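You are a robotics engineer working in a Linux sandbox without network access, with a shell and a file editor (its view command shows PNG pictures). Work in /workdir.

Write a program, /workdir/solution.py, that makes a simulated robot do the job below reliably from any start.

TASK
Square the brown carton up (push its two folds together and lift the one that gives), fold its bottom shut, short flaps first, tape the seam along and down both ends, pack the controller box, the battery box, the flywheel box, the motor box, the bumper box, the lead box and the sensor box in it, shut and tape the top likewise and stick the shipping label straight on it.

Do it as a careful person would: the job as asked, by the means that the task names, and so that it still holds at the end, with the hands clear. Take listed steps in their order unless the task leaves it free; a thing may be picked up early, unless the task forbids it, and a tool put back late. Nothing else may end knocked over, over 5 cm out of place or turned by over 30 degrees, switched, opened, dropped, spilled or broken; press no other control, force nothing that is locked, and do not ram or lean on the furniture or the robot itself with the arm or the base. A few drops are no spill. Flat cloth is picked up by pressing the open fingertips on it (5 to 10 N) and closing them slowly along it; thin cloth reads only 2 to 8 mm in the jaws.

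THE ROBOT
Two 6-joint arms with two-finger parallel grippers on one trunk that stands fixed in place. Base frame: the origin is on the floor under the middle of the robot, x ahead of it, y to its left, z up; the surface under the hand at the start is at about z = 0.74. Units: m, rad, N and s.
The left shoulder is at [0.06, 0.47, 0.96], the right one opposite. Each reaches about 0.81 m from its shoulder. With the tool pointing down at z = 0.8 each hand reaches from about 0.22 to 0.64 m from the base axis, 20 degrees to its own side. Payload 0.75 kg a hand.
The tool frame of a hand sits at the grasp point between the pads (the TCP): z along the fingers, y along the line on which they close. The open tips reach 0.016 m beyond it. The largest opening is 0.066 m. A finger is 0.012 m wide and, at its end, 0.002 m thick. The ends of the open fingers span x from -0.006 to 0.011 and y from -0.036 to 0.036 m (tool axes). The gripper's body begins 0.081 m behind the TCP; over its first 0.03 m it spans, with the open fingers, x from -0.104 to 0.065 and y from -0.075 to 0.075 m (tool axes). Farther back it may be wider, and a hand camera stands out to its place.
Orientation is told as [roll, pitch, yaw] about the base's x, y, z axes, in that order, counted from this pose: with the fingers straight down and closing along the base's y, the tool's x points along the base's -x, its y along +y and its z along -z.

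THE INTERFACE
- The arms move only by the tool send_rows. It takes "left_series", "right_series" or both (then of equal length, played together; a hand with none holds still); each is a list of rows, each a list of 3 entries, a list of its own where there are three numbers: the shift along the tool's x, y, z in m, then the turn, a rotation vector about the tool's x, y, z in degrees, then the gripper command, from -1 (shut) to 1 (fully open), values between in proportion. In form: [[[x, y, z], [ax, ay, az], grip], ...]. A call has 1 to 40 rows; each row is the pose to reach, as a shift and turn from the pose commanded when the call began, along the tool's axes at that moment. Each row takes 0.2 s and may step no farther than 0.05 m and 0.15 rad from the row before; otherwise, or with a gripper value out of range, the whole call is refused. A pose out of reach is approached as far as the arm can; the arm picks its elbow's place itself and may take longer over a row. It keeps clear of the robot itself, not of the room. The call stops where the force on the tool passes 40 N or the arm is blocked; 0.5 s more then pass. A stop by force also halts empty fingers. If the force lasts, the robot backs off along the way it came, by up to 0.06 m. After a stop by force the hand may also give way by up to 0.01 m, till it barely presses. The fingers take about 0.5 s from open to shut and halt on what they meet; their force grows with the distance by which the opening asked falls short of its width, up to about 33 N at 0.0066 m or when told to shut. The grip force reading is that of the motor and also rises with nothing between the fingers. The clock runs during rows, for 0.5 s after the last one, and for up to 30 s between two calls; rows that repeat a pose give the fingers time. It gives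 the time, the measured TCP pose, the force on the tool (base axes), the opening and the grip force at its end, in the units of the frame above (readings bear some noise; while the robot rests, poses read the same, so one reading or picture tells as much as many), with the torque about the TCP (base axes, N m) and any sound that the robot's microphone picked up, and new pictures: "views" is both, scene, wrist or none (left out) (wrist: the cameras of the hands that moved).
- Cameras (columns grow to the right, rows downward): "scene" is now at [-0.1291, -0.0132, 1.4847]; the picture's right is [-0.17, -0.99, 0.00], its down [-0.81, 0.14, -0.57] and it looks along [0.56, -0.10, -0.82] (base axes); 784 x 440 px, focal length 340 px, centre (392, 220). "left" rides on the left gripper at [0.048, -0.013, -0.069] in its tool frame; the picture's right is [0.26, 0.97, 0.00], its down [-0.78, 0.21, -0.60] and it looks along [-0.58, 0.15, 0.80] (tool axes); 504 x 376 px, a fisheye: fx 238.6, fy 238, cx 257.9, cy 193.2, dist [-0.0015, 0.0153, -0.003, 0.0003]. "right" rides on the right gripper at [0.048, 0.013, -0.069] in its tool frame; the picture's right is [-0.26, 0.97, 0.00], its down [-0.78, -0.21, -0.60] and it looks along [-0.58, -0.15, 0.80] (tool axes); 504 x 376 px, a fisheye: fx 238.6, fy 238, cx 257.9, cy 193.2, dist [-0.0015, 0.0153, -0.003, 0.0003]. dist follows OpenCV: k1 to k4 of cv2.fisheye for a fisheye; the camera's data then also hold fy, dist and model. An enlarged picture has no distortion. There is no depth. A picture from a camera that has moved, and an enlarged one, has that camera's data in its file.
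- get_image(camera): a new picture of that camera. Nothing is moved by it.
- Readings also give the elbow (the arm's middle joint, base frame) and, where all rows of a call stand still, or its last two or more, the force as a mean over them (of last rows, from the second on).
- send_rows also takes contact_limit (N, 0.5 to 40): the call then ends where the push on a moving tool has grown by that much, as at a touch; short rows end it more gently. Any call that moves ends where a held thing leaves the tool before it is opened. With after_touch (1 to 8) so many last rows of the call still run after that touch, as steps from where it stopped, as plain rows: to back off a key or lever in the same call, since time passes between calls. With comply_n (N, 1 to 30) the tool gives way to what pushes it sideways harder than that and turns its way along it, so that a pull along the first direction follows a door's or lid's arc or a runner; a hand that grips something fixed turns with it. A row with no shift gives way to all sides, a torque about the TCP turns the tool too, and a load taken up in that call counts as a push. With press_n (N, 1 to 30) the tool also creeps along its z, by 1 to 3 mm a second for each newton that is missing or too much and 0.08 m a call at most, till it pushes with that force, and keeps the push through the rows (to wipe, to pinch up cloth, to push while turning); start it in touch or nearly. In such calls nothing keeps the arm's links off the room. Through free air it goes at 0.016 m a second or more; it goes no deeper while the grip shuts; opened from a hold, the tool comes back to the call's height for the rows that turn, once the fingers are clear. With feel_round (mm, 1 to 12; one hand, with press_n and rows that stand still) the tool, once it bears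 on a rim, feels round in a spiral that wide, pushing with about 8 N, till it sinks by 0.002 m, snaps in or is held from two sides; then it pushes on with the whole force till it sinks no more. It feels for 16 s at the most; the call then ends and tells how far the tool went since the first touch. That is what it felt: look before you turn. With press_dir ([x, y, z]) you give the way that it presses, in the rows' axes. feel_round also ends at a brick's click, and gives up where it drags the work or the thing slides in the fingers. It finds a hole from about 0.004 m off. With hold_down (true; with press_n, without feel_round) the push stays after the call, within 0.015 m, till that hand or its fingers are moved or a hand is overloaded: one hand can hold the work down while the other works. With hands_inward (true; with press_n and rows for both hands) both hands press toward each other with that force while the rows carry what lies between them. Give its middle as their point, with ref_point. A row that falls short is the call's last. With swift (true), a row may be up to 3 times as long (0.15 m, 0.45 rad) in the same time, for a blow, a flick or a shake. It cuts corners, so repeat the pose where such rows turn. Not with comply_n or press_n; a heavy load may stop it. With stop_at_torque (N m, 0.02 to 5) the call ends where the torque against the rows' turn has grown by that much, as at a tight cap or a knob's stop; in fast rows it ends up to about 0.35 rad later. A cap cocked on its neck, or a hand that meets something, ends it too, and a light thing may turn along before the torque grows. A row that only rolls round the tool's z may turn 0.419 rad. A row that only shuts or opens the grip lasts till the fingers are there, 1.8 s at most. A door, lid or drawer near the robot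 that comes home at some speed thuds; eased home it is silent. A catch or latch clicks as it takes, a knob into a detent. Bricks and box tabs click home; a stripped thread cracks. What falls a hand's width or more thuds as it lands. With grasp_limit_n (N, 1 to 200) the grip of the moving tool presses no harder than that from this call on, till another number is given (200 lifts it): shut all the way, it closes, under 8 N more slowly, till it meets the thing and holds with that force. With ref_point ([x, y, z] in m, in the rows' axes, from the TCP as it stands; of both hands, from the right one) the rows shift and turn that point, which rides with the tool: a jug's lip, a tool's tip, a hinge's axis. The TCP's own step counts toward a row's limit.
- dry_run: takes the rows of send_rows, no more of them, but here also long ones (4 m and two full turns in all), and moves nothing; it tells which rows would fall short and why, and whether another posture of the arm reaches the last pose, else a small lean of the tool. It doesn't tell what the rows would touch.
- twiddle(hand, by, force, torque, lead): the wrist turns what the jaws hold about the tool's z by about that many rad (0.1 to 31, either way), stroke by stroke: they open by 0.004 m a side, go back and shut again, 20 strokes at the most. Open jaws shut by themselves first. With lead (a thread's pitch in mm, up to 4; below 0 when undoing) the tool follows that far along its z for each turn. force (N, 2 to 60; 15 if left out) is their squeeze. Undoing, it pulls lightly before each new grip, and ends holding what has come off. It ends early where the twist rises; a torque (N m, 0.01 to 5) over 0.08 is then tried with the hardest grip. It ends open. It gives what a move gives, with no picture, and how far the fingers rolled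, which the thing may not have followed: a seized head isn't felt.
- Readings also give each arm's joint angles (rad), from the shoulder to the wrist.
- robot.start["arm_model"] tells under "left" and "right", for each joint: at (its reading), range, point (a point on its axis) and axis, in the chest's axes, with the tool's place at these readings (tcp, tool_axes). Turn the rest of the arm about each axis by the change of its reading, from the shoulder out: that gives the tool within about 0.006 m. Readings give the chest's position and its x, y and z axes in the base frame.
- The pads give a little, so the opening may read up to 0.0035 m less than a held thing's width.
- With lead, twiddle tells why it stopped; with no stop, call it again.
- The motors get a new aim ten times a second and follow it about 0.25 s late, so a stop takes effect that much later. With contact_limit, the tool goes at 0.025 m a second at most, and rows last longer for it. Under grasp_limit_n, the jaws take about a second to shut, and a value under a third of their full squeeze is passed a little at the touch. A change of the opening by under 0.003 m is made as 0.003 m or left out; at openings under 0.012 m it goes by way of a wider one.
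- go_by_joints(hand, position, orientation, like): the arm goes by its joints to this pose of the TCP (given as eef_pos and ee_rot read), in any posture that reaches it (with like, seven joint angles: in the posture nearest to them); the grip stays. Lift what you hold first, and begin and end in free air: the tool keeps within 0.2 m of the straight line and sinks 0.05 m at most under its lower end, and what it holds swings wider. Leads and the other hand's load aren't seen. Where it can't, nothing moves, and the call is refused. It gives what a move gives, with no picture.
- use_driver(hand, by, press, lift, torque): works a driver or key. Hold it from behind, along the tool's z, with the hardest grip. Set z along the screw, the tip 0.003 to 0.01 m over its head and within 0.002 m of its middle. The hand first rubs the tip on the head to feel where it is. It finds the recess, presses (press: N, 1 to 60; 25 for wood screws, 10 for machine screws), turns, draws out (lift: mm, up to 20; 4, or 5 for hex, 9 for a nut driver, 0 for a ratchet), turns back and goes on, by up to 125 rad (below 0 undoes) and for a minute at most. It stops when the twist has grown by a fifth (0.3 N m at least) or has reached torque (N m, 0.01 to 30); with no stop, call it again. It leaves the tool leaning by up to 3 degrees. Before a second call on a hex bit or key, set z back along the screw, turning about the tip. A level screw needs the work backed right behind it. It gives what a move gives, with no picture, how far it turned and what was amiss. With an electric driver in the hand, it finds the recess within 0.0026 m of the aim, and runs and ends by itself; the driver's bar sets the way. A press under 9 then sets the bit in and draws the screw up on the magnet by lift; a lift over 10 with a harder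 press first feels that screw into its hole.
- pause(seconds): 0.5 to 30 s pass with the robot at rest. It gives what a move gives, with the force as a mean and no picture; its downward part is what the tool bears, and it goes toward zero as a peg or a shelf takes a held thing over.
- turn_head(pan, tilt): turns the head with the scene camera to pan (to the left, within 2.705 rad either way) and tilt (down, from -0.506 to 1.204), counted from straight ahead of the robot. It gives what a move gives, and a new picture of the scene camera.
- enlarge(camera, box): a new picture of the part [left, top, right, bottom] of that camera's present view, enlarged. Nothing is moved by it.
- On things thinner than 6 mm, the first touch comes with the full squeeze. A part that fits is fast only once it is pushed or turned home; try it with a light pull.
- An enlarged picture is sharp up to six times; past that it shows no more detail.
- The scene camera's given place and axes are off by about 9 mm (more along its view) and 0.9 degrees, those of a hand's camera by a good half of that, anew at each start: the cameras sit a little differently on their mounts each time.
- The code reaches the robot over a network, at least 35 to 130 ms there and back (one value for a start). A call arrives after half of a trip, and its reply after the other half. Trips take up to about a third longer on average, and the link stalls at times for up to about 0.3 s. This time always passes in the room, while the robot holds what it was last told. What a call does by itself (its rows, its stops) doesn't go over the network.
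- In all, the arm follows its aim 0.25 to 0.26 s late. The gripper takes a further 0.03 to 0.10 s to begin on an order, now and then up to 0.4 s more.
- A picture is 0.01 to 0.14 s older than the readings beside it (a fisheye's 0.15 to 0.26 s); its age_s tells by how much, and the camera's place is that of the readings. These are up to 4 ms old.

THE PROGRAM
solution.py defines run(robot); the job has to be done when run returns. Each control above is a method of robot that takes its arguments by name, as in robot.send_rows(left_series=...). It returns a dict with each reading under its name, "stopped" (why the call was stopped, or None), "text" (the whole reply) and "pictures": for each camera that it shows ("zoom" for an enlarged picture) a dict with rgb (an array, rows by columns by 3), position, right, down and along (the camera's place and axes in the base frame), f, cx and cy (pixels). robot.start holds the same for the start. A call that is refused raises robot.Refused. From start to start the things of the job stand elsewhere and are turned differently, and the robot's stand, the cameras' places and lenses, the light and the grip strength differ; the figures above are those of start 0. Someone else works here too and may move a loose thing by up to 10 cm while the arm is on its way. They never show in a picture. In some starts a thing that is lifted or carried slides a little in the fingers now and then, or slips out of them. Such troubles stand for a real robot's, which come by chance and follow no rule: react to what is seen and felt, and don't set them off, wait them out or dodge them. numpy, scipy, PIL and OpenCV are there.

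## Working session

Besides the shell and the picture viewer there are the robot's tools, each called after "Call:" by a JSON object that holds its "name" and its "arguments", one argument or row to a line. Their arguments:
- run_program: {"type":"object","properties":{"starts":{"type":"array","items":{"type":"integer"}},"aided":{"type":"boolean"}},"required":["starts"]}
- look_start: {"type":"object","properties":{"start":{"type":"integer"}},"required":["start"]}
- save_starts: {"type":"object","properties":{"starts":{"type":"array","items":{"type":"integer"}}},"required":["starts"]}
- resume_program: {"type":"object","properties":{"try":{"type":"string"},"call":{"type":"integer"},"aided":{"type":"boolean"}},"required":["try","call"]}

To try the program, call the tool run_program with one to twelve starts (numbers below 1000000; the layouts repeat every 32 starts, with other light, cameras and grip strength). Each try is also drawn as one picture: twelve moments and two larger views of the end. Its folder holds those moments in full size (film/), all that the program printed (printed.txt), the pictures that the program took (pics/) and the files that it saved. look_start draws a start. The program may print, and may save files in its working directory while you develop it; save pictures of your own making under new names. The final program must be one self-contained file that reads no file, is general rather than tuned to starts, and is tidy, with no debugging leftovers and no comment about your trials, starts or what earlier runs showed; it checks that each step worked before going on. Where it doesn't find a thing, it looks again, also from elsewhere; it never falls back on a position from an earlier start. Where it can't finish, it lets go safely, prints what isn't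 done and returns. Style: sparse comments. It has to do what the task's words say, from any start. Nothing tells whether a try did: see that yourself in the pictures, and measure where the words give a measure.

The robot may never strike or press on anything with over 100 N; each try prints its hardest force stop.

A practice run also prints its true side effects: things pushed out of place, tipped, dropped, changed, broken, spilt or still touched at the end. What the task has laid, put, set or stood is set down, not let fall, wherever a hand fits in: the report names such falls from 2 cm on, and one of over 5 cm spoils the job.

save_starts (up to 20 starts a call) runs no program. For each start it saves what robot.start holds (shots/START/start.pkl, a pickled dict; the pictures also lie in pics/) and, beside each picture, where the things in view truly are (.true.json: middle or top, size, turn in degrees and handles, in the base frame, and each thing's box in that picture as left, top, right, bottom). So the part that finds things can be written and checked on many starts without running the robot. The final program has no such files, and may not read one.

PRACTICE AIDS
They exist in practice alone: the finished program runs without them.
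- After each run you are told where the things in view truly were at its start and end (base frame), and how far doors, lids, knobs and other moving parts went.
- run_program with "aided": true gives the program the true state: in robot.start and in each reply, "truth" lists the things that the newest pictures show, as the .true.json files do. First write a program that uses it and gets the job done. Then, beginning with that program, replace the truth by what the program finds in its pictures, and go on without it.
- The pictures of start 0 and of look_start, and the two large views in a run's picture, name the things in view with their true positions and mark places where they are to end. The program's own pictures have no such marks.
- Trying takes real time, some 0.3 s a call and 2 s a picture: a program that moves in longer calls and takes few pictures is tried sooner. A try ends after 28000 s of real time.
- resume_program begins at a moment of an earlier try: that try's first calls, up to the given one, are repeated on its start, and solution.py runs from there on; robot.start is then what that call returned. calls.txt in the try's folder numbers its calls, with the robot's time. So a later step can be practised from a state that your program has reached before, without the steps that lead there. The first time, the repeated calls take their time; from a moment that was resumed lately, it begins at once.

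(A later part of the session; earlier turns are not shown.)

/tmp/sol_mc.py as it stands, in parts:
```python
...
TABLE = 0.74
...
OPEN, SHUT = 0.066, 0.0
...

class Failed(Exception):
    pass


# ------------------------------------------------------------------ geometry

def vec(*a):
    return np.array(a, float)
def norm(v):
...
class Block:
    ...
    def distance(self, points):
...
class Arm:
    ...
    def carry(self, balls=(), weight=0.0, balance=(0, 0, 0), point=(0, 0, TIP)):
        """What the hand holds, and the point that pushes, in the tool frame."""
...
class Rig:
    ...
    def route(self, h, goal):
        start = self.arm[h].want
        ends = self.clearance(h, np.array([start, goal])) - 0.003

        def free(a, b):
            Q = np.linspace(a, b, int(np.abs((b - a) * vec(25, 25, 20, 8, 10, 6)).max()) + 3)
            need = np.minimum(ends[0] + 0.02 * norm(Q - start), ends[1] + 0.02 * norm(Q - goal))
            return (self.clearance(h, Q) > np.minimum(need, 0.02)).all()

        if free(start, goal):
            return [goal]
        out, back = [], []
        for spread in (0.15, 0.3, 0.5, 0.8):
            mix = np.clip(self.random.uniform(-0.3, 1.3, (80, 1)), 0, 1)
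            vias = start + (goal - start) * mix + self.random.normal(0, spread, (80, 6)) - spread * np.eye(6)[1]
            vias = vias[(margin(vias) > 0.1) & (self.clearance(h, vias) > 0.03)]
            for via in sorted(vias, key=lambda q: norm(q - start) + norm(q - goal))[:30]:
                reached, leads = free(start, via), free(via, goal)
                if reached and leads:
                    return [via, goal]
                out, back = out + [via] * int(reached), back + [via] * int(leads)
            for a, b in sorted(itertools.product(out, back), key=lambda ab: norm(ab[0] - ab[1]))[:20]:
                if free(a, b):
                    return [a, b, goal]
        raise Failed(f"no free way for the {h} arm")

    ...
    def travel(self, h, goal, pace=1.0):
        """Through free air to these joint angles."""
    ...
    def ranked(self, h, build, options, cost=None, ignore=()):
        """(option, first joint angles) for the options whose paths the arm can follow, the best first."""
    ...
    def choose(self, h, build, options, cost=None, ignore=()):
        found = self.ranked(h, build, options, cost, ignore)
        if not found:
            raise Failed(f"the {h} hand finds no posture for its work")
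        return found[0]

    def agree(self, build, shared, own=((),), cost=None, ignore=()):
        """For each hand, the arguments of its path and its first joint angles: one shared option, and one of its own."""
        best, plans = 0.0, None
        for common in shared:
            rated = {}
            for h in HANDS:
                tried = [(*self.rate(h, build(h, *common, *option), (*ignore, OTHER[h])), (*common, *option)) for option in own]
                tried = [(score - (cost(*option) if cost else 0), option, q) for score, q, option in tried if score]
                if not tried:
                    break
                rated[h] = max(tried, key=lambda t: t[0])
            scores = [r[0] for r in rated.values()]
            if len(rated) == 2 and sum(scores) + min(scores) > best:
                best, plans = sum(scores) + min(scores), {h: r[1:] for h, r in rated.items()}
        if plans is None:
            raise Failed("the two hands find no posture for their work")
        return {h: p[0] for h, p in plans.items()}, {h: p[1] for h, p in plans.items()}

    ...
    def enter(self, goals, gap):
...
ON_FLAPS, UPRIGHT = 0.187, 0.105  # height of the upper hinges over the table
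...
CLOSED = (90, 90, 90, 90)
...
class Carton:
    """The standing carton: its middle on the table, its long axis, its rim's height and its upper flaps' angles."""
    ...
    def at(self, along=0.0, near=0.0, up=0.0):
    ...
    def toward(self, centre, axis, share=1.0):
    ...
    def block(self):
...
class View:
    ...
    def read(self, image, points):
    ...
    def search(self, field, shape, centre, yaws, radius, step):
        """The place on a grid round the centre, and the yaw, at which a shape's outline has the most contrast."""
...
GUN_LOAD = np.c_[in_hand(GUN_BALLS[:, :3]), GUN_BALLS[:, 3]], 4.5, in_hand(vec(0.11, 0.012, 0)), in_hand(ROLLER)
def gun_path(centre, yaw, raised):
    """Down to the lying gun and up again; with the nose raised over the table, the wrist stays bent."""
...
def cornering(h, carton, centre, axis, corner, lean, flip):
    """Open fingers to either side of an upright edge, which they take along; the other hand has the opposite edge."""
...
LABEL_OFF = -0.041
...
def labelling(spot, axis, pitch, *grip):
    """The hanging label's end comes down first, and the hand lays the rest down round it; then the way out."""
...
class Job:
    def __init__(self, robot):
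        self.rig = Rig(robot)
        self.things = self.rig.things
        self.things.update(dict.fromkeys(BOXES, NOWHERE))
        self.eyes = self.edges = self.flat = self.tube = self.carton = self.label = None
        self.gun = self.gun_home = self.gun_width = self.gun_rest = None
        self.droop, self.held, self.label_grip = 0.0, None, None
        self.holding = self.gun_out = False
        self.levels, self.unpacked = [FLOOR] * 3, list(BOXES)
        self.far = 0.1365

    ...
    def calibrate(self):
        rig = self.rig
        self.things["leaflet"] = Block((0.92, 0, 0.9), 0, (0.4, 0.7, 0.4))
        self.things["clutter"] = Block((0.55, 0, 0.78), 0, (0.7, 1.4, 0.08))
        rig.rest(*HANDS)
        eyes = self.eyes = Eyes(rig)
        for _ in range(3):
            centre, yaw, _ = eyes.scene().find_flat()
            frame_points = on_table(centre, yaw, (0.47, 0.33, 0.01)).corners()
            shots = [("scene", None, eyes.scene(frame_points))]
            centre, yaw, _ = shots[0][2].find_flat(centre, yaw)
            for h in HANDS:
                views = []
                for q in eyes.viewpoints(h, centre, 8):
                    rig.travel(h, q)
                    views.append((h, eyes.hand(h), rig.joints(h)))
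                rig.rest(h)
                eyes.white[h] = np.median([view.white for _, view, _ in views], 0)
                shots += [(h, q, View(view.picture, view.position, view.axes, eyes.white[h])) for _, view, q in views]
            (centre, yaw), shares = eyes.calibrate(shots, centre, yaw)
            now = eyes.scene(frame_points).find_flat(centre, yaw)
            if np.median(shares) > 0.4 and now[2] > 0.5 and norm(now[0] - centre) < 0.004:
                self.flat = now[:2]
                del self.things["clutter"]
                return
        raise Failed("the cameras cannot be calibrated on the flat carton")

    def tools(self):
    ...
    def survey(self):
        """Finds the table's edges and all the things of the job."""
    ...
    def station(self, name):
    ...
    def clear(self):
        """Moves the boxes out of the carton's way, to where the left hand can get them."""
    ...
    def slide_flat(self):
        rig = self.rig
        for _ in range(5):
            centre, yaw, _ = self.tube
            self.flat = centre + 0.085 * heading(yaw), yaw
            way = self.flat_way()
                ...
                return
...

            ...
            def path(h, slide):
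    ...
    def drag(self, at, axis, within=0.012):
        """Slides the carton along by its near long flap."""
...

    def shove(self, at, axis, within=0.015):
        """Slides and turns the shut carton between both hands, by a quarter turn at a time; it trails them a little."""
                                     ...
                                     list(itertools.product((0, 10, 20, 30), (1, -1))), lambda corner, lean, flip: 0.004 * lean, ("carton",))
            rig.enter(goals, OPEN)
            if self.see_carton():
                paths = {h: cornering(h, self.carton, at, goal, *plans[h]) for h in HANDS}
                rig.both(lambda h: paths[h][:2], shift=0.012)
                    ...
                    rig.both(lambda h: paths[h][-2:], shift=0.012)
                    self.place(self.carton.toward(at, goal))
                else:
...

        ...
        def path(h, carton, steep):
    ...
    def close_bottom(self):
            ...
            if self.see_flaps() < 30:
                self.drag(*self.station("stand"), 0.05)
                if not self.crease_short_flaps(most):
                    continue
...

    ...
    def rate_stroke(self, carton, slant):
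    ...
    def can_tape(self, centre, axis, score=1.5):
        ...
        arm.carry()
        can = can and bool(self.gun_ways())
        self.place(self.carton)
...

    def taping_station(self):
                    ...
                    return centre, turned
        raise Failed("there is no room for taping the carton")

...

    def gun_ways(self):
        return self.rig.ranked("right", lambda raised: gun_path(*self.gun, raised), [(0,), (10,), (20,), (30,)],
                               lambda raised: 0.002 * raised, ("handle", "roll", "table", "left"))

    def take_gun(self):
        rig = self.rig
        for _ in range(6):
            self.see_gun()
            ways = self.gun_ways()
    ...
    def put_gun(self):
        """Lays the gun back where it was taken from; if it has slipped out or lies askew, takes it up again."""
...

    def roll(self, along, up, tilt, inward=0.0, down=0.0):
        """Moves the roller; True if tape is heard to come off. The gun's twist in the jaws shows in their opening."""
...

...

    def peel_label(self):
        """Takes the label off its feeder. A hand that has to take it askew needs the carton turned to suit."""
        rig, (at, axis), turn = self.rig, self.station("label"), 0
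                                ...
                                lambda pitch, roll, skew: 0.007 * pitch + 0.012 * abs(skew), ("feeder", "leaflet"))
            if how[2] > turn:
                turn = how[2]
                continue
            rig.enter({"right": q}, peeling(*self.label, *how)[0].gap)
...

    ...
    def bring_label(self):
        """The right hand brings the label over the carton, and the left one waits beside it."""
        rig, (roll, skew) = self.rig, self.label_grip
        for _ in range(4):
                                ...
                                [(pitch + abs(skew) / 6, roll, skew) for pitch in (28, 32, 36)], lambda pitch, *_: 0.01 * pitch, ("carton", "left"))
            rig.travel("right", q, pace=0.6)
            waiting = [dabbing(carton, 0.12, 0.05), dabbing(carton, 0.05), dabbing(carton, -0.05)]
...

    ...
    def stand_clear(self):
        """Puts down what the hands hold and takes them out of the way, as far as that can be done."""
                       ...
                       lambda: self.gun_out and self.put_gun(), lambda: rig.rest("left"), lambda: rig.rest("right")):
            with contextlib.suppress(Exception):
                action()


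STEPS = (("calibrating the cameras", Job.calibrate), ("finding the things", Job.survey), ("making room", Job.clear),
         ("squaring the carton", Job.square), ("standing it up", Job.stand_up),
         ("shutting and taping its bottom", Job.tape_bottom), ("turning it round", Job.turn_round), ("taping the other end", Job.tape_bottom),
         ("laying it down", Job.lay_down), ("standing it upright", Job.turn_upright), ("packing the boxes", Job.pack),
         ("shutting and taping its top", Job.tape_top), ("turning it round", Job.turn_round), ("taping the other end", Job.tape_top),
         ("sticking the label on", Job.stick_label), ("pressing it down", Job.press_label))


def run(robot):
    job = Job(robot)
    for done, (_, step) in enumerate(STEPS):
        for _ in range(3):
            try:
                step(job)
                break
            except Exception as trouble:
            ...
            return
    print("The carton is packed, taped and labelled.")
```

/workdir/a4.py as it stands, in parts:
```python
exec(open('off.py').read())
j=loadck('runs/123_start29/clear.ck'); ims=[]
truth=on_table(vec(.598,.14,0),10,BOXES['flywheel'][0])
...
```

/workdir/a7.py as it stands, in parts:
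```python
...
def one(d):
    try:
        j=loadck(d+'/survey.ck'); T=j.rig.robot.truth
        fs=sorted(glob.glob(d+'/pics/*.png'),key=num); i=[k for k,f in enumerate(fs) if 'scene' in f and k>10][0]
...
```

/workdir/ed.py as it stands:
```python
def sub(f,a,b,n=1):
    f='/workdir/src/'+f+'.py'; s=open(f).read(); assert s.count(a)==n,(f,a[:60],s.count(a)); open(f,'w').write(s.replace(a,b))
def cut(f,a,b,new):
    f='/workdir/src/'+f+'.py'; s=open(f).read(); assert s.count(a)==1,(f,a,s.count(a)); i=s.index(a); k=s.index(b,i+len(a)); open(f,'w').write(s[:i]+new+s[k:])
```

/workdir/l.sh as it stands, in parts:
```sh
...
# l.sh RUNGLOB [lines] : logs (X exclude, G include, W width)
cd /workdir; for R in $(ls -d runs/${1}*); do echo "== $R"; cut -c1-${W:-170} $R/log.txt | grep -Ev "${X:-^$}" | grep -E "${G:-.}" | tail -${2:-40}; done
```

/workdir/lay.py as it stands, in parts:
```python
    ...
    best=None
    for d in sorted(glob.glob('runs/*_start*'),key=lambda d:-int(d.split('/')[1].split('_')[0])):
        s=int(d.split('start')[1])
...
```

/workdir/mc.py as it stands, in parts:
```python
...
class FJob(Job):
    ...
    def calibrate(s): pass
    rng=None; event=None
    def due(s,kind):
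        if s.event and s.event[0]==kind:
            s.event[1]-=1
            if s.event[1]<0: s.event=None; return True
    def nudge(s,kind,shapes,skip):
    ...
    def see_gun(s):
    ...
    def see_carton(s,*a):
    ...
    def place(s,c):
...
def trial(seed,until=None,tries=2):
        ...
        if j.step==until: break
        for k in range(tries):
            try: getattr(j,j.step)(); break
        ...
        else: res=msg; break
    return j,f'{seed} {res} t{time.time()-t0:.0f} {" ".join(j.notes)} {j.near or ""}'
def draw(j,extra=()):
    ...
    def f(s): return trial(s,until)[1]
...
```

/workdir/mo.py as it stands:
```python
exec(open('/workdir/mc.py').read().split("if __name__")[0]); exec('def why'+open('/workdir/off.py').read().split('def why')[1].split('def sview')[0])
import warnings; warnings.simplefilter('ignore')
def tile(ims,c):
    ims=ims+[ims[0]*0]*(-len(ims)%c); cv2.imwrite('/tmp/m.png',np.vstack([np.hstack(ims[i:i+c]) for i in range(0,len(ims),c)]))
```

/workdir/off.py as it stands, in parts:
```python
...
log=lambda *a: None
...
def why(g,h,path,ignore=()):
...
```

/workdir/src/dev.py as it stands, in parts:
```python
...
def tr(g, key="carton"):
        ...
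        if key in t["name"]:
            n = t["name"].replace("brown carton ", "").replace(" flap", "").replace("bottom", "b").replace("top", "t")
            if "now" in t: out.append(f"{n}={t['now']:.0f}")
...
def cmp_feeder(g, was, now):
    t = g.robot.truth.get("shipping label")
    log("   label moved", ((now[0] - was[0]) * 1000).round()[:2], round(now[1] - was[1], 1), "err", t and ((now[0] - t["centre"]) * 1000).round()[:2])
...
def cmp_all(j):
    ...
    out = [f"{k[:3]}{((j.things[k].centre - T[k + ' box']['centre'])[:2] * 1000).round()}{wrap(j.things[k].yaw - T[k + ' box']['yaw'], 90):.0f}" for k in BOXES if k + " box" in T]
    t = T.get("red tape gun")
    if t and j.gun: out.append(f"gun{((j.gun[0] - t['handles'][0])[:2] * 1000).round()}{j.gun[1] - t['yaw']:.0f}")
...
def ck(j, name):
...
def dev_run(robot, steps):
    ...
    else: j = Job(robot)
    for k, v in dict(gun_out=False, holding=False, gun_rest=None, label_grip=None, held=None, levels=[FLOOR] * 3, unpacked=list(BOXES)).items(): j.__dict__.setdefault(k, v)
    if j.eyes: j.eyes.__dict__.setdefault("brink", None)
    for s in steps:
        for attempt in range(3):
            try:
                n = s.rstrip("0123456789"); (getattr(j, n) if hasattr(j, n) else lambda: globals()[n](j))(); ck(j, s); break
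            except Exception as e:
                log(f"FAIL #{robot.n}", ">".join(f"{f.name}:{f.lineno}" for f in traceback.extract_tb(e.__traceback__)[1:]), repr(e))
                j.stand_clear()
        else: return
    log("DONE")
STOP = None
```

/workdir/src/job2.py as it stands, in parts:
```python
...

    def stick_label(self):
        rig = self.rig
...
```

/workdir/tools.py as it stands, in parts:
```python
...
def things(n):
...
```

```bash
cd /workdir && cat > a11.py <<'E'
exec(open('mo.py').read())
for s in (1216,1135,1289,1001):
    j,r=trial(s,tries=1); g=j.rig; print(s,[w[0] for w in j.gun_ways()],j.gun)
    if not j.gun_ways():
        for r in (0,5,10,20): print('  ',r,why(g,'right',gun_path(*j.gun,r),('table','handle','roll')))
    else:
        for y in (-.14,-.1,-.08,-.06):
            c=Carton(vec(.395,y,TABLE),125,UPRIGHT,CLOSED); j.things['carton']=c.block(); g.arm['right'].carry(*GUN_LOAD); a=j.rate_stroke(c,28)[0]; g.arm['right'].carry(); print('  ',y,a,min(t.distance(c.centre) for t in j.tools()),len(j.gun_ways()))
E
python3 a11.py | sed 's/np.float64//g'
```

```text
1216 [] (array([ 0.28934492, -0.46626253,  0.74      ]), (5.633873161058508))
   0 m-0.13(j5@5/10) el2.76 w0.15@1 c30@4 | m0.27(j2@6/10) el2.76 w0.00@1 c30@5
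   5 m-0.13(j5@5/10) el2.82 w0.17@9 c29@3 | m0.25(j2@7/10) el2.82 w0.02@9 c29@3
   10 m-0.13(j5@5/10) el2.83 w0.25@0 c24@8 | m0.22(j2@8/10) el2.83 w0.10@0 c24@8
   20 m-0.13(j5@5/10) el2.83 w0.60@0 c-1@0 | m0.13(j2@0/10) el2.83 w0.45@9 c-1@0
1135 [] (array([ 0.26718413, -0.42251392,  0.74      ]), (14.822783187921674))
   0 m0.21(j2@6/10) el2.80 w0.08@8 c9@5 | m-0.48(j3@2/10) el2.80 w0.02@8 c9@5
   5 m0.19(j2@3/10) el2.86 w0.05@1 c8@3 | m-0.89(j3@1/10) el2.86 w0.08@9 c8@3
   10 m-0.12(j5@5/10) el2.89 w0.11@0 c7@3 | m0.17(j2@2/10) el2.89 w0.05@0 c7@3
   20 m-0.12(j5@5/10) el2.89 w0.45@0 c-17@9 | m0.08(j2@0/10) el2.89 w0.38@0 c-17@9
1289 [] (array([ 0.25074439, -0.34753428,  0.74      ]), (5.423768852610004))
   0 m-0.04(j5@5/10) el2.69 w0.43@2 c-9@4 | m0.34(j2@6/10) el2.69 w0.38@2 c-9@4
   5 m-0.04(j5@5/10) el2.74 w0.49@2 c-10@3 | m0.33(j2@7/10) el2.74 w0.44@2 c-10@3
   10 m-0.04(j5@5/10) el2.75 w0.56@2 c-11@3 | m0.31(j2@2/10) el2.75 w0.51@2 c-11@3
   20 m-0.04(j5@5/10) el2.75 w0.62@5 c-12@3 | m0.25(j2@0/10) el2.75 w0.57@5 c-12@3
1001 [(10,), (0,), (20,), (30,)] (array([ 0.37129687, -0.29920522,  0.74      ]), (7.183511417784966))
   -0.14 1.8659498489495296 0.08785449807578447 0
   -0.1 1.8341905499774627 0.12563376424515652 0
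   -0.08 1.812567883443706 0.14497088556512763 4
   -0.06 1.7924505537176183 0.16446663067220388 4
```

```bash
cd /workdir && cat > a12.py <<'E'
exec(open('off.py').read())
import re,collections
O='calibrate survey clear square stand_up tape_bottom1 turn_round1 tape_bottom2 lay_down turn_upright pack tape_top1 turn_round2 tape_top2 stick_label'.split(); seen=set(); n=0
for d in sorted(glob.glob('runs/*_start*'),key=lambda d:int(d[5:].split('_')[0])):
    if not(os.path.exists(d+'/survey.ck') and os.path.exists(d+'/clear.ck')): continue
    n+=1; logt=open(d+'/log.txt').read(); prev=None
    for s in O:
        if not os.path.exists(f'{d}/{s}.ck'): continue
        try: T=pickle.loads(zlib.decompress(open(f'{d}/{s}.ck','rb').read()))[2]
        except Exception: continue
        if prev:
            for k,t in T.items():
                if k in prev and 'centre' in t and (k.endswith(' box') or k in('red tape gun','shipping label') or k=='brown carton' and s in('survey','clear')):
                    m=norm(np.subtract(t['centre'],prev[k]['centre']))
                    if m>.025 and not(k.endswith(' box') and (O.index(s)>=10 or re.search(f'(shift|rake) {k[:-4]}',logt))) and not(k=='shipping label' and s=='stick_label'): seen.add((int(d.split('start')[1]),k,s,round(m,2)))
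        prev=T
print(n,sorted(seen))
E
python3 a12.py 2>&1 | tail -3 | cut -c1-1500; grep -H "see .* near\|see .* none" runs/*/log.txt | grep "none\|share 0.[0-4]" | grep -v "False$" | cut -c6-100 | tail -12
```

```text
53 [(1, 'red tape gun', 'tape_top2', np.float64(0.04)), (2, 'red tape gun', 'tape_bottom1', np.float64(0.03)), (6, 'red tape gun', 'square', np.float64(0.04)), (7, 'brown carton', 'clear', np.float64(0.08)), (12, 'battery box', 'clear', np.float64(0.1))]
076_start0/log.txt:   see bumper none 0.0 in
076_start0/log.txt:   see lead none 0.0 in
077_start0/log.txt:   see bumper none 0.0 in
077_start0/log.txt:   see lead none 0.0 in
104_start4/log.txt:   see bumper near [10. 10. 21.] yaw 4 share 0.31
105_start2/log.txt:   see bumper near [-4. -7.  8.] yaw -0 share 0.48
109_start9/log.txt:   see bumper near [16. -4.  0.] yaw 2 share 0.27
119_start39/log.txt:   see battery near [ -6. -28.   5.] yaw 1 share 0.39
123_start30/log.txt:   see motor near [28. 11.  6.] yaw 13 share 0.28
```

```bash
cd /workdir && python3 - <<'E'
from ed import *
sub('core','''class Failed(Exception):
    pass
''','''class Failed(Exception):
    pass


class Cramped(Failed):
    """There is no way for the arms among the things as they stand."""
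''')
sub('core','raise Failed(f"the {h} hand finds no posture','raise Cramped(f"the {h} hand finds no posture')
sub('core','raise Failed("the two hands find no posture','raise Cramped("the two hands find no posture')
sub('core','raise Failed(f"no free way','raise Cramped(f"no free way')
sub('job2','raise Failed("there is no room for taping','raise Cramped("there is no room for taping')
cut('job2','    def shove(self','            rig.enter(goals, OPEN)\n            if self.see_carton():\n                paths = {h: cornering','''    def plan_shove(self, at, turn):
        """As much of a shove as both arms can follow, if need be by way of the middle between them."""
        carton, middle = self.carton, self.station("label")[0] + vec(0.015, -0.03, 0)
        for centre, share in ((at, 1), (at, 0.55), (middle, 0.55), (middle, 0.2)):
            axis = carton.axis + share * turn
            with contextlib.suppress(Cramped):
                return centre, axis, *self.rig.agree(
                    lambda h, *how: cornering(h, carton, centre, axis, *how), [(45,), (135,), (225,), (315,)],
                    list(itertools.product((0, 10, 20, 30), (1, -1))), lambda corner, lean, flip: 0.004 * lean, ("carton",))
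        raise Cramped("the two hands find no hold on the carton")

    def shove(self, at, axis, within=0.015):
        """Slides and turns the shut carton between both hands, by a quarter turn at a time; it trails them a little."""
        rig = self.rig
        for _ in range(9):
            self.see_carton()
            turn = axis - self.carton.axis
            if norm((self.carton.centre - at)[:2]) < within and abs(turn) < 300 * within:
                return self.place(self.carton.toward(self.carton.centre, self.carton.axis % 180))
            *goal, plans, goals = self.plan_shove(at, turn / np.ceil(abs(turn) / 105 + 0.01) + np.clip(turn, -3.5, 3.5))
''')
sub('job2','cornering(h, self.carton, at, goal, *plans[h])','cornering(h, self.carton, *goal, *plans[h])')
sub('job2','self.place(self.carton.toward(at, goal))','self.place(self.carton.toward(*goal))')
sub('job2','''                self.drag(*self.station("stand"), 0.05)
''','''                self.drag(*self.station("stand"), 0.015 if self.cramped else 0.05)
''')
sub('job2','''    def gun_ways(self):
        return self.rig.ranked("right", lambda raised: gun_path(*self.gun, raised)''','''    def gun_ways(self, centre, yaw):
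        return self.rig.ranked("right", lambda raised: gun_path(centre, yaw, raised)''')
sub('job2','self.gun_ways()','self.gun_ways(*self.gun)',2)
sub('job2','''    def roll(self, along, up''','''    def lay_gun_aside(self):
        """Makes more room by laying the gun farther to the right until the job is done."""
        if self.gun_origin or self.label_grip:
            return
        self.see_gun()
        centre, yaw = self.gun
        spots = [centre + vec(x, -0.11, 0) for x in (0, 0.02, -0.02) if self.gun_ways(centre + vec(x, -0.11, 0), yaw)]
        if spots:
            self.take_gun()
            self.gun_origin, self.gun_home = self.gun_home, (spots[0], yaw)
            self.put_gun()

    def return_gun(self):
        if self.gun_origin:
            self.take_gun()
            self.gun_home = self.gun_origin
            self.put_gun()
            self.gun_origin = None

    def roll(self, along, up''')
sub('job','self.gun = self.gun_home = self.gun_width','self.gun = self.gun_home = self.gun_origin = self.gun_width')
sub('job','self.holding = self.gun_out = False','self.holding = self.gun_out = self.cramped = False')
sub('dev','dict(gun_out=False,','dict(gun_out=False, gun_origin=None, cramped=False,')
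sub('job2','''    def peel_label(self):
        """Takes the label off its feeder. A hand that has to take it askew needs the carton turned to suit."""''','''    def label_ways(self, carton, roll, skew):
        return self.rig.ranked("right", lambda *how: sum(labelling(carton.at(0, LABEL_OFF), carton.axis, *how), []),
                               [(pitch + abs(skew) / 6, roll, skew) for pitch in (28, 32, 36)], lambda pitch, *_: 0.01 * pitch, ("carton", "left"))

    def peel_label(self):
        """Takes the label off its feeder, once the carton is turned to suit the hand's hold on it."""''')
sub('job2','''        for _ in range(5):
            self.shove(at, axis - turn, 0.018)''','''        for _ in range(6):
            self.shove(at, axis - turn, 0.018)''')
sub('job2','''            if how[2] > turn:
                turn = how[2]
                continue''','''            if not self.label_ways(self.carton.toward(self.carton.centre, self.carton.axis + 3), *how[1:]):
                turn = max(turn + 10, how[2])
                continue''')
cut('job2','''        rig, (roll, skew) = self.rig, self.label_grip''','''            rig.travel("right", q, pace=0.6)''','''        rig = self.rig
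        for _ in range(4):
            self.see_carton()
            carton = self.carton
            ways = self.label_ways(carton, *self.label_grip)
            if not ways:
                raise Failed("the label cannot be brought to the carton")
            how, q = ways[0]
''')
cut('job2','''         ("sticking the label on"''','''    print("The carton is packed''','''         ("sticking the label on", Job.stick_label), ("pressing it down", Job.press_label), ("laying the tape gun back", Job.return_gun))


def run(robot):
    job = Job(robot)
    for done, (_, step) in enumerate(STEPS):
        if not job.attempt(step):
            undone = STEPS[done:-1] if job.attempt(Job.return_gun) else STEPS[done:]
            print("Not done: " + ", ".join(what for what, _ in undone) + ".")
            return
''')
sub('job2','''            with contextlib.suppress(Exception):
                action()
''','''            with contextlib.suppress(Exception):
                action()

    def attempt(self, step):
        """Does a step, and begins it again after a trouble; False if it cannot be done."""
        self.cramped = False
        for tries in range(4):
            try:
                if self.cramped and tries > 1:
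                    self.lay_gun_aside()
                step(self)
                return True
            except Exception as trouble:
                log(f"FAIL #{self.rig.robot.n}", ">".join(f"{f.name}:{f.lineno}" for f in traceback.extract_tb(trouble.__traceback__)[1:]), repr(trouble))  #D
                print(f"Trouble: {trouble}.")
                self.cramped = isinstance(trouble, Cramped)
                self.stand_clear()
        return False
''')
cut('dev','        for attempt in range(3):\n            try:\n                n = s.rstrip','    log("DONE")','''        n = s.rstrip("0123456789")
        if not j.attempt(getattr(Job, n) if hasattr(j, n) else globals()[n]): return
        ck(j, s)
''')
s=open('mc.py').read()
a=s.index('        for k in range(tries):'); b=s.index('    return j,f\'{seed}')
s=s[:a]+'''        def f(j):
            global msg
            try: getattr(j,j.step)()
            except Exception as e:
                tb=traceback.extract_tb(e.__traceback__); msg=f'FAIL {i} '+'>'.join(f.name for f in tb[1:])+' '+repr(e)[:70]; j.notes.append('RETRY'); raise
        if tries>1:
            with contextlib.redirect_stdout(None): ok=j.attempt(f)
        else:
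            try: f(j); ok=True
            except Exception: ok=False
        if not ok: res=msg; break
'''+s[b:]
s=s.replace("    rng=None; event=None\n","    rng=None; event=None\n    def put_gun(s):\n        if s.L['gun'][0][1]-s.gun_home[0][1]>.1: s.notes.append('ASIDE')\n        s.L['gun']=s.gun_home; super().put_gun()\n")
open('mc.py','w').write(s)
E
echo "$(cat ALL) return_gun" > ALL; python3 mc.py '[1001,1045,1097,1135,1211,1216,1234,1241,1271,1272,1285,1289,1309,77,102,28,31]' | cut -c1-170
```

```text
1001 FAIL 5 tape_bottom>tape_half>close_bottom AttributeError("'FJob' object has no attribute 'cramped'") t3 conl buml RETRY 
1045 FAIL 5 tape_bottom>tape_half>close_bottom AttributeError("'FJob' object has no attribute 'cramped'") t6 batl conl flyl <flywheel@clear[-0.03,0.04]> flyl senr senl mo
1097 FAIL 3 square>agree Cramped('the two hands find no posture for their work') t3 leal batl buml RETRY 
1135 FAIL 5 tape_bottom>tape_half>close_bottom AttributeError("'FJob' object has no attribute 'cramped'") t3 batl motr motl RETRY 
1211 FAIL 5 tape_bottom>tape_half>close_bottom AttributeError("'FJob' object has no attribute 'cramped'") t6 buml senl batl motr motl rake-fly flyl RETRY 
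1216 FAIL 5 tape_bottom>tape_half>close_bottom AttributeError("'FJob' object has no attribute 'cramped'") t7 conl senr senl flyl flyl batr batl RETRY 
1234 FAIL 5 tape_bottom>tape_half>close_bottom AttributeError("'FJob' object has no attribute 'cramped'") t2 buml RETRY 
1241 FAIL 5 tape_bottom>tape_half>close_bottom AttributeError("'FJob' object has no attribute 'cramped'") t2 flyl batl RETRY 
1271 FAIL 5 tape_bottom>tape_half>close_bottom AttributeError("'FJob' object has no attribute 'cramped'") t3 motl conl batl flyr flyl RETRY 
1272 FAIL 5 tape_bottom>tape_half>close_bottom AttributeError("'FJob' object has no attribute 'cramped'") t5 flyl senr senl leal leal RETRY 
1285 FAIL 5 tape_bottom>tape_half>close_bottom AttributeError("'FJob' object has no attribute 'cramped'") t3 conl buml batr batl RETRY 
1289 FAIL 5 tape_bottom>tape_half>close_bottom AttributeError("'FJob' object has no attribute 'cramped'") t2 batl RETRY 
1309 FAIL 5 tape_bottom>tape_half>close_bottom AttributeError("'FJob' object has no attribute 'cramped'") t5 flyl conl senl batr batl RETRY 
77 FAIL 5 tape_bottom>tape_half>close_bottom AttributeError("'FJob' object has no attribute 'cramped'") t2 leal leal RETRY 
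102 FAIL 5 tape_bottom>tape_half>close_bottom AttributeError("'FJob' object has no attribute 'cramped'") t4 flyl leal leal RETRY 
28 FAIL 5 tape_bottom>tape_half>close_bottom AttributeError("'FJob' object has no attribute 'cramped'") t6 flyl batl lear leal conl conl RETRY 
31 FAIL 5 tape_bottom>tape_half>close_bottom AttributeError("'FJob' object has no attribute 'cramped'") t3 conl motl RETRY Traceback (most recent call last):
  File "<stdin>", line 44, in <module>
  File "/workdir/ed.py", line 2, in sub
    f='/workdir/src/'+f+'.py'; s=open(f).read(); assert s.count(a)==n,(f,a[:60],s.count(a)); open(f,'w').write(s.replace(a,b))
                                                        ^^^^^^^^^^^^^
AssertionError: ('/workdir/src/job2.py', 'self.gun_ways()', 3)
```

```bash
cd /workdir && grep -n "gun_ways\|cramped\|Cramped\|gun_origin\|label_grip\|gun_home" src/*.py && cat src/dev.py && cat ALL && wc src/*.py
```

```text
src/core.py:34:class Cramped(Failed):
src/core.py:430:        raise Cramped(f"no free way for the {h} arm")
src/core.py:501:            raise Cramped(f"the {h} hand finds no posture for its work")
src/core.py:519:            raise Cramped("the two hands find no posture for their work")
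src/dev.py:124:    for k, v in dict(gun_out=False, holding=False, gun_rest=None, label_grip=None, held=None, levels=[FLOOR] * 3, unpacked=list(BOXES)).items(): j.__dict__.setdefault(k, v)
src/job.py:69:        self.gun = self.gun_home = self.gun_width = self.gun_rest = None
src/job.py:70:        self.droop, self.held, self.label_grip = 0.0, None, None
src/job2.py:210:            with contextlib.suppress(Cramped):
src/job2.py:214:        raise Cramped("the two hands find no hold on the carton")
src/job2.py:354:                self.drag(*self.station("stand"), 0.015 if self.cramped else 0.05)
src/job2.py:387:        can = can and bool(self.gun_ways())
src/job2.py:403:        raise Cramped("there is no room for taping the carton")
src/job2.py:414:    def gun_ways(self, centre, yaw):
src/job2.py:422:            ways = self.gun_ways()
src/job2.py:437:                if not (self.gun_out or self.gun_home and norm(centre - self.gun_home[0]) < 0.025):
src/job2.py:438:                    self.gun_home = centre, yaw
src/job2.py:460:            if self.gun_rest == GUN_RESTS[0] and abs(self.gun[1]) < 50 and self.gun_ways():
src/job2.py:468:        lays = {twist: rig.ranked("right", lambda *how: laying_gun(*self.gun_home, roll, *how),
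src/job2.py:477:        *way, down, away = laying_gun(*self.gun_home, roll, *laid)
src/job2.py:508:            (raised,), q = rig.choose("right", lambda raised: gun_path(*self.gun_home, raised)[::-1], [(0,), (10,), (20,), (30,)],
src/job2.py:510:            start, above, near, grasp, _ = gun_path(*self.gun_home, raised)
src/job2.py:521:                centre, yaw = self.gun_home
src/job2.py:819:                    self.label_grip = how[1:]
src/job2.py:820:                    rig.arm["right"].carry(label_load(*self.label_grip))
src/job2.py:834:        rig, (roll, skew) = self.rig, self.label_grip
src/job2.py:875:            if self.label_grip is None:
src/job2.py:877:            away, self.label_grip = self.lay_label(*self.bring_label()), None

# ---- dev helpers
import json, pickle, traceback, re
np.set_printoptions(precision=3, suppress=True, linewidth=170)
def log(*a):
    with open("log.txt", "a") as f: print(*a, file=f)
STATE = None
class Counter:
    def __init__(self, robot, n=0): self.r, self.n, self.start, self.Refused, self.truth = robot, n, robot.start, robot.Refused, {}; self.note(robot.start)
    def note(self, r):
        for t in r.get("truth", []): self.truth[t["name"]] = t
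    def __getattr__(self, name):
        if name.startswith("__"): raise AttributeError(name)
        f = getattr(self.r, name)
        def call(**k):
            self.n += 1
            try: r = f(**k)
            except self.Refused as e:
                self.n -= 1; log(f"   #{self.n} {name} REFUSED {str(e)[:200]}"); raise
            self.note(r)
            if r.get("stopped"): log(f"   #{self.n} {name} STOP {r['stopped'][:120]}")
            for line in r.get("text", "").split("\n"):
                if line.strip() and "allow a turn" not in line and "stops so far" not in line and "rip" not in line.replace("grip", "") and "snap" not in line and not line.startswith(("t:", "left_", "right_", "chest", "head", "truth")) and "png" not in line and name not in ("enlarge", "get_image") and not (r.get("stopped") and r["stopped"][:20] in line): log(f"   #{self.n} {name}: {line[:200]}")
            return r
        return call
def rep(g, tag, *hands):
    for h in hands or HANDS:
        a, b = g.pose(h), g.aim(h)
        log(f"{tag} #{g.robot.n} t={g.last['t']:.0f} {h[0]} tip{a.tip} e{((a.tip-b.tip)*1000).round(0)} r{np.degrees(logm(a.R@b.R.T)).round(0)} F{g.force(h).round(0)} w{g.width(h)*1000:.1f}")
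def tr(g, key="carton"):
    out = []
    for t in g.robot.truth.values():
        if key in t["name"]:
            n = t["name"].replace("brown carton ", "").replace(" flap", "").replace("bottom", "b").replace("top", "t")
            if "now" in t: out.append(f"{n}={t['now']:.0f}")
            elif "inside" not in n: out.append(f"{n}:{t.get('top', t.get('centre'))} y{t.get('yaw')} t{t.get('tilt')}")
    log("   T", "; ".join(sorted(out)))
def cmp_box(g, name, box, share, tag):
    t = g.robot.truth.get(name + " box")
    if box is None or t is None: log("   see", name, "none" if box is None else box.centre, round(share, 2), tag)
    elif tag is not False or share < 0.7: log("   see", name, {True: "near", False: "far"}.get(tag, tag), ((box.centre - t["centre"]) * 1000).round(), f"yaw {wrap(box.yaw - t['yaw'], 90):.0f} share {share:.2f}")
def cmp_grasp(g, h, name, box, how):
    t = g.robot.truth.get(name + " box"); a = g.pose(h)
    if t: log("   grasp", name, h, how, "finger-truth y", round((a.p - t["centre"]) @ a.R[:, 1] * 1000), "box", ((box.centre - t["centre"]) * 1000).round(), "lag", (g.lag(h) * 1000).round(), "w", round((g.width(h) - across(box, how[0])) * 1000, 1))
def cmp_feeder(g, was, now):
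    t = g.robot.truth.get("shipping label")
    log("   label moved", ((now[0] - was[0]) * 1000).round()[:2], round(now[1] - was[1], 1), "err", t and ((now[0] - t["centre"]) * 1000).round()[:2])
def cmp_held(j):
    h, name, home, how = j.held; t = j.rig.robot.truth.get(name + " box"); p = j.rig.pose(h); g = box_grasp(home, 0, *how)
    if t: log("   held shift", (((np.array(t["centre"]) - p.p) @ p.R - (home.centre - g.p) @ g.R) * 1000).round(), "tilt", t.get("tilt"))
def cmp_all(j):
    T = j.rig.robot.truth
    if not T: return
    out = [f"{k[:3]}{((j.things[k].centre - T[k + ' box']['centre'])[:2] * 1000).round()}{wrap(j.things[k].yaw - T[k + ' box']['yaw'], 90):.0f}" for k in BOXES if k + " box" in T]
    t = T.get("red tape gun")
    if t and j.gun: out.append(f"gun{((j.gun[0] - t['handles'][0])[:2] * 1000).round()}{j.gun[1] - t['yaw']:.0f}")
    t = T.get("shipping label")
    if t: out.append(f"label{((j.label[0] - t['centre'])[:2] * 1000).round()}{j.label[1] - t['yaw']:.0f}" if j.label else "NO LABEL")
    log("survey", " ".join(out), np.round(j.edges, 2))
def truth_of(g, name, key="now"):
    t = g.robot.truth.get("brown carton " + name)
    return None if t is None else t.get(key)
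def cmp_tube(g, centre, yaw, shear, share):
    t = g.robot.truth.get("brown carton inside"); e = ""
    if t:
        u = heading(t["yaw"]); e = ((centre - vec(*t["top"][:2], TABLE) - 0.045 * np.cross(EZ, u)) * 1000).round()[:2], round(yaw - t["yaw"]), truth_of(g, "right wall"), truth_of(g, "left wall")
    log("   tube", centre[:2], round(yaw), "shear", shear, f"share {share:.2f} err", *e)
def cmp_carton(g, centre, axis, angles, share):
    T = g.robot.truth; t = T.get("brown carton inside"); e = ""
    if t: e = ((centre - vec(*t["top"][:2], TABLE)) * 1000).round()[:2], round(wrap(axis - t["yaw"], 180)), "tilt", t.get("tilt"), " ".join(f"{k.split()[2][0]}{k.split()[3][0]}{v['now']:.0f}" for k, v in sorted(T.items()) if "now" in v and abs(v["now"]) > 1.5)
    log("   carton", centre[:2], round(axis), angles, f"share {share:.2f} err", *e)
def cmp_gun(g, centre, yaw, share):
    t = g.robot.truth.get("red tape gun")
    log("   gun", f"share {share:.2f}", t and (((centre - t["handles"][0]) * 1000).round()[:2], round(yaw - t["yaw"])))
def cmp_label(j, centre, yaw, share):
    t = j.rig.robot.truth.get("shipping label"); c = j.carton; e = ""
    loc = lambda p: ((p - c.at(0, LABEL_OFF)) @ np.array([c.out(LEFT), c.out(NEAR)]).T * 1000).round()
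    k = j.rig.robot.truth.get("brown carton inside")
    if t and k: e = "true", loc(np.array(t["centre"]) - k["top"] + c.centre), round(wrap(t["yaw"] + 90 - k["yaw"], 180), 1), "tilt", t.get("tilt"), t["foot_top_z"]
    log("   label", loc(centre), f"{yaw - c.axis:.1f} share {share:.2f}", *e)
def rep_roller(j, twist=0, force=0):
    g, c = j.rig, j.carton; A = g.arm["right"]; axes = np.array([c.out(LEFT), c.out(NEAR), EZ])
    at = lambda P: (axes @ (P.p + P.R @ A.point - c.at()) * 1000).round()
    k = g.robot.truth.get("red tape gun"); tru = ""
    if k:
        ins = g.robot.truth["brown carton inside"]; tc = Carton(np.array(ins["top"][:2]), c.axis + wrap(ins["yaw"] - c.axis, 180), c.rim); A2 = np.array([tc.out(LEFT), tc.out(NEAR), EZ])
        t = A2[0]; o, m = np.array(k["handles"][0]), np.array(k["centre"]); d = m - o
        psi = np.arctan2(-d[2], -d @ t) + np.arctan2(0.0175, 0.0935); ug = -(t * np.cos(psi) + EZ * np.sin(psi))
        tru = f"true{(A2 @ (m + 0.1385 * ug - 0.0485 * np.cross(A2[1], ug) + A2[1] * (d @ A2[1]) * 1.48 - tc.at()) * 1000).round()} psi{np.degrees(psi):.0f} yw{np.degrees(d @ A2[1] / 0.095):.0f}"
    log(f"  #{g.robot.n} f{force:.0f} tw{twist:.0f} read{at(g.pose('right'))} {tru} F{(axes @ g.force('right')).round()} w{g.width('right') * 1000:.1f}".replace(".]", "]").replace(". ", " "), *[w for w in g.heard if w in ("rip", "snap", "snip", "cut", "thud")])
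def freeze(o, memo):
    if isinstance(o, Counter): return ("__robot__",)
    if type(o).__name__ in globals() and type(o).__module__ == __name__:
        if id(o) in memo: return ("__ref__", id(o))
        memo[id(o)] = 1
        return ("__obj__", type(o).__name__, id(o), freeze(o.__dict__, memo))
    if isinstance(o, dict):
        if id(o) in memo: return ("__ref__", id(o))
        memo[id(o)] = o
        return ("__dict__", id(o), {k: (v * 0 if k == "rgb" else {} if k == "pictures" else freeze(v, memo)) for k, v in o.items()})
    if isinstance(o, (list, tuple)): return ("__seq__", type(o), [freeze(v, memo) for v in o])
    return o
def thaw(o, memo, robot):
    if not isinstance(o, tuple): return o
    if o[0] == "__robot__": return robot
    if o[0] == "__ref__": return memo[o[1]]
    if o[0] == "__seq__": return o[1](thaw(v, memo, robot) for v in o[2])
    if o[0] == "__dict__":
        d = memo[o[1]] = {}; d.update({k: thaw(v, memo, robot) for k, v in o[2].items()}); return d
    x = memo[o[2]] = object.__new__(globals()[o[1]]); x.__dict__ = thaw(o[3], memo, robot); return x
def ck(j, name):
    import zlib
    r = j.rig.robot; open(f"{name}.ck", "wb").write(zlib.compress(pickle.dumps((r.n, name, r.truth, freeze(j, {}))))); log(f"CK {name} #{r.n} t={j.rig.last['t']:.0f}")
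def snap(j, P=(0.4, -0.05, 0.85), r=0.2, key="carton"):
    j.eyes.scene(Block(P, 0, (r, 2 * r, r)).corners())
    if key: tr(j.rig, key)
def dev_run(robot, steps):
    import zlib
    robot = Counter(robot)
    if STATE:
        robot.n, name, robot.truth, st = pickle.loads(zlib.decompress(STATE)); robot.note(robot.start); j = thaw(st, {}, robot)
        if name in steps: steps = steps[steps.index(name) + 1:]
    else: j = Job(robot)
    for k, v in dict(gun_out=False, holding=False, gun_rest=None, label_grip=None, held=None, levels=[FLOOR] * 3, unpacked=list(BOXES)).items(): j.__dict__.setdefault(k, v)
    if j.eyes: j.eyes.__dict__.setdefault("brink", None)
    for s in steps:
        for attempt in range(3):
            try:
                n = s.rstrip("0123456789"); (getattr(j, n) if hasattr(j, n) else lambda: globals()[n](j))(); ck(j, s); break
            except Exception as e:
                log(f"FAIL #{robot.n}", ">".join(f"{f.name}:{f.lineno}" for f in traceback.extract_tb(e.__traceback__)[1:]), repr(e))
                j.stand_clear()
        else: return
    log("DONE")
STOP = None
calibrate survey clear square stand_up tape_bottom1 turn_round1 tape_bottom2 lay_down turn_upright pack tape_top1 turn_round2 tape_top2 stick_label press_label return_gun
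   126   1109   6770 src/base0.py
   538   3040  23449 src/core.py
   135   1135   9188 src/dev.py
   407   2494  20949 src/job.py
   948   5158  50425 src/job2.py
   258   2196  14372 src/paths.py
   495   3671  28825 src/see.py
  2907  18803 153978 total
```

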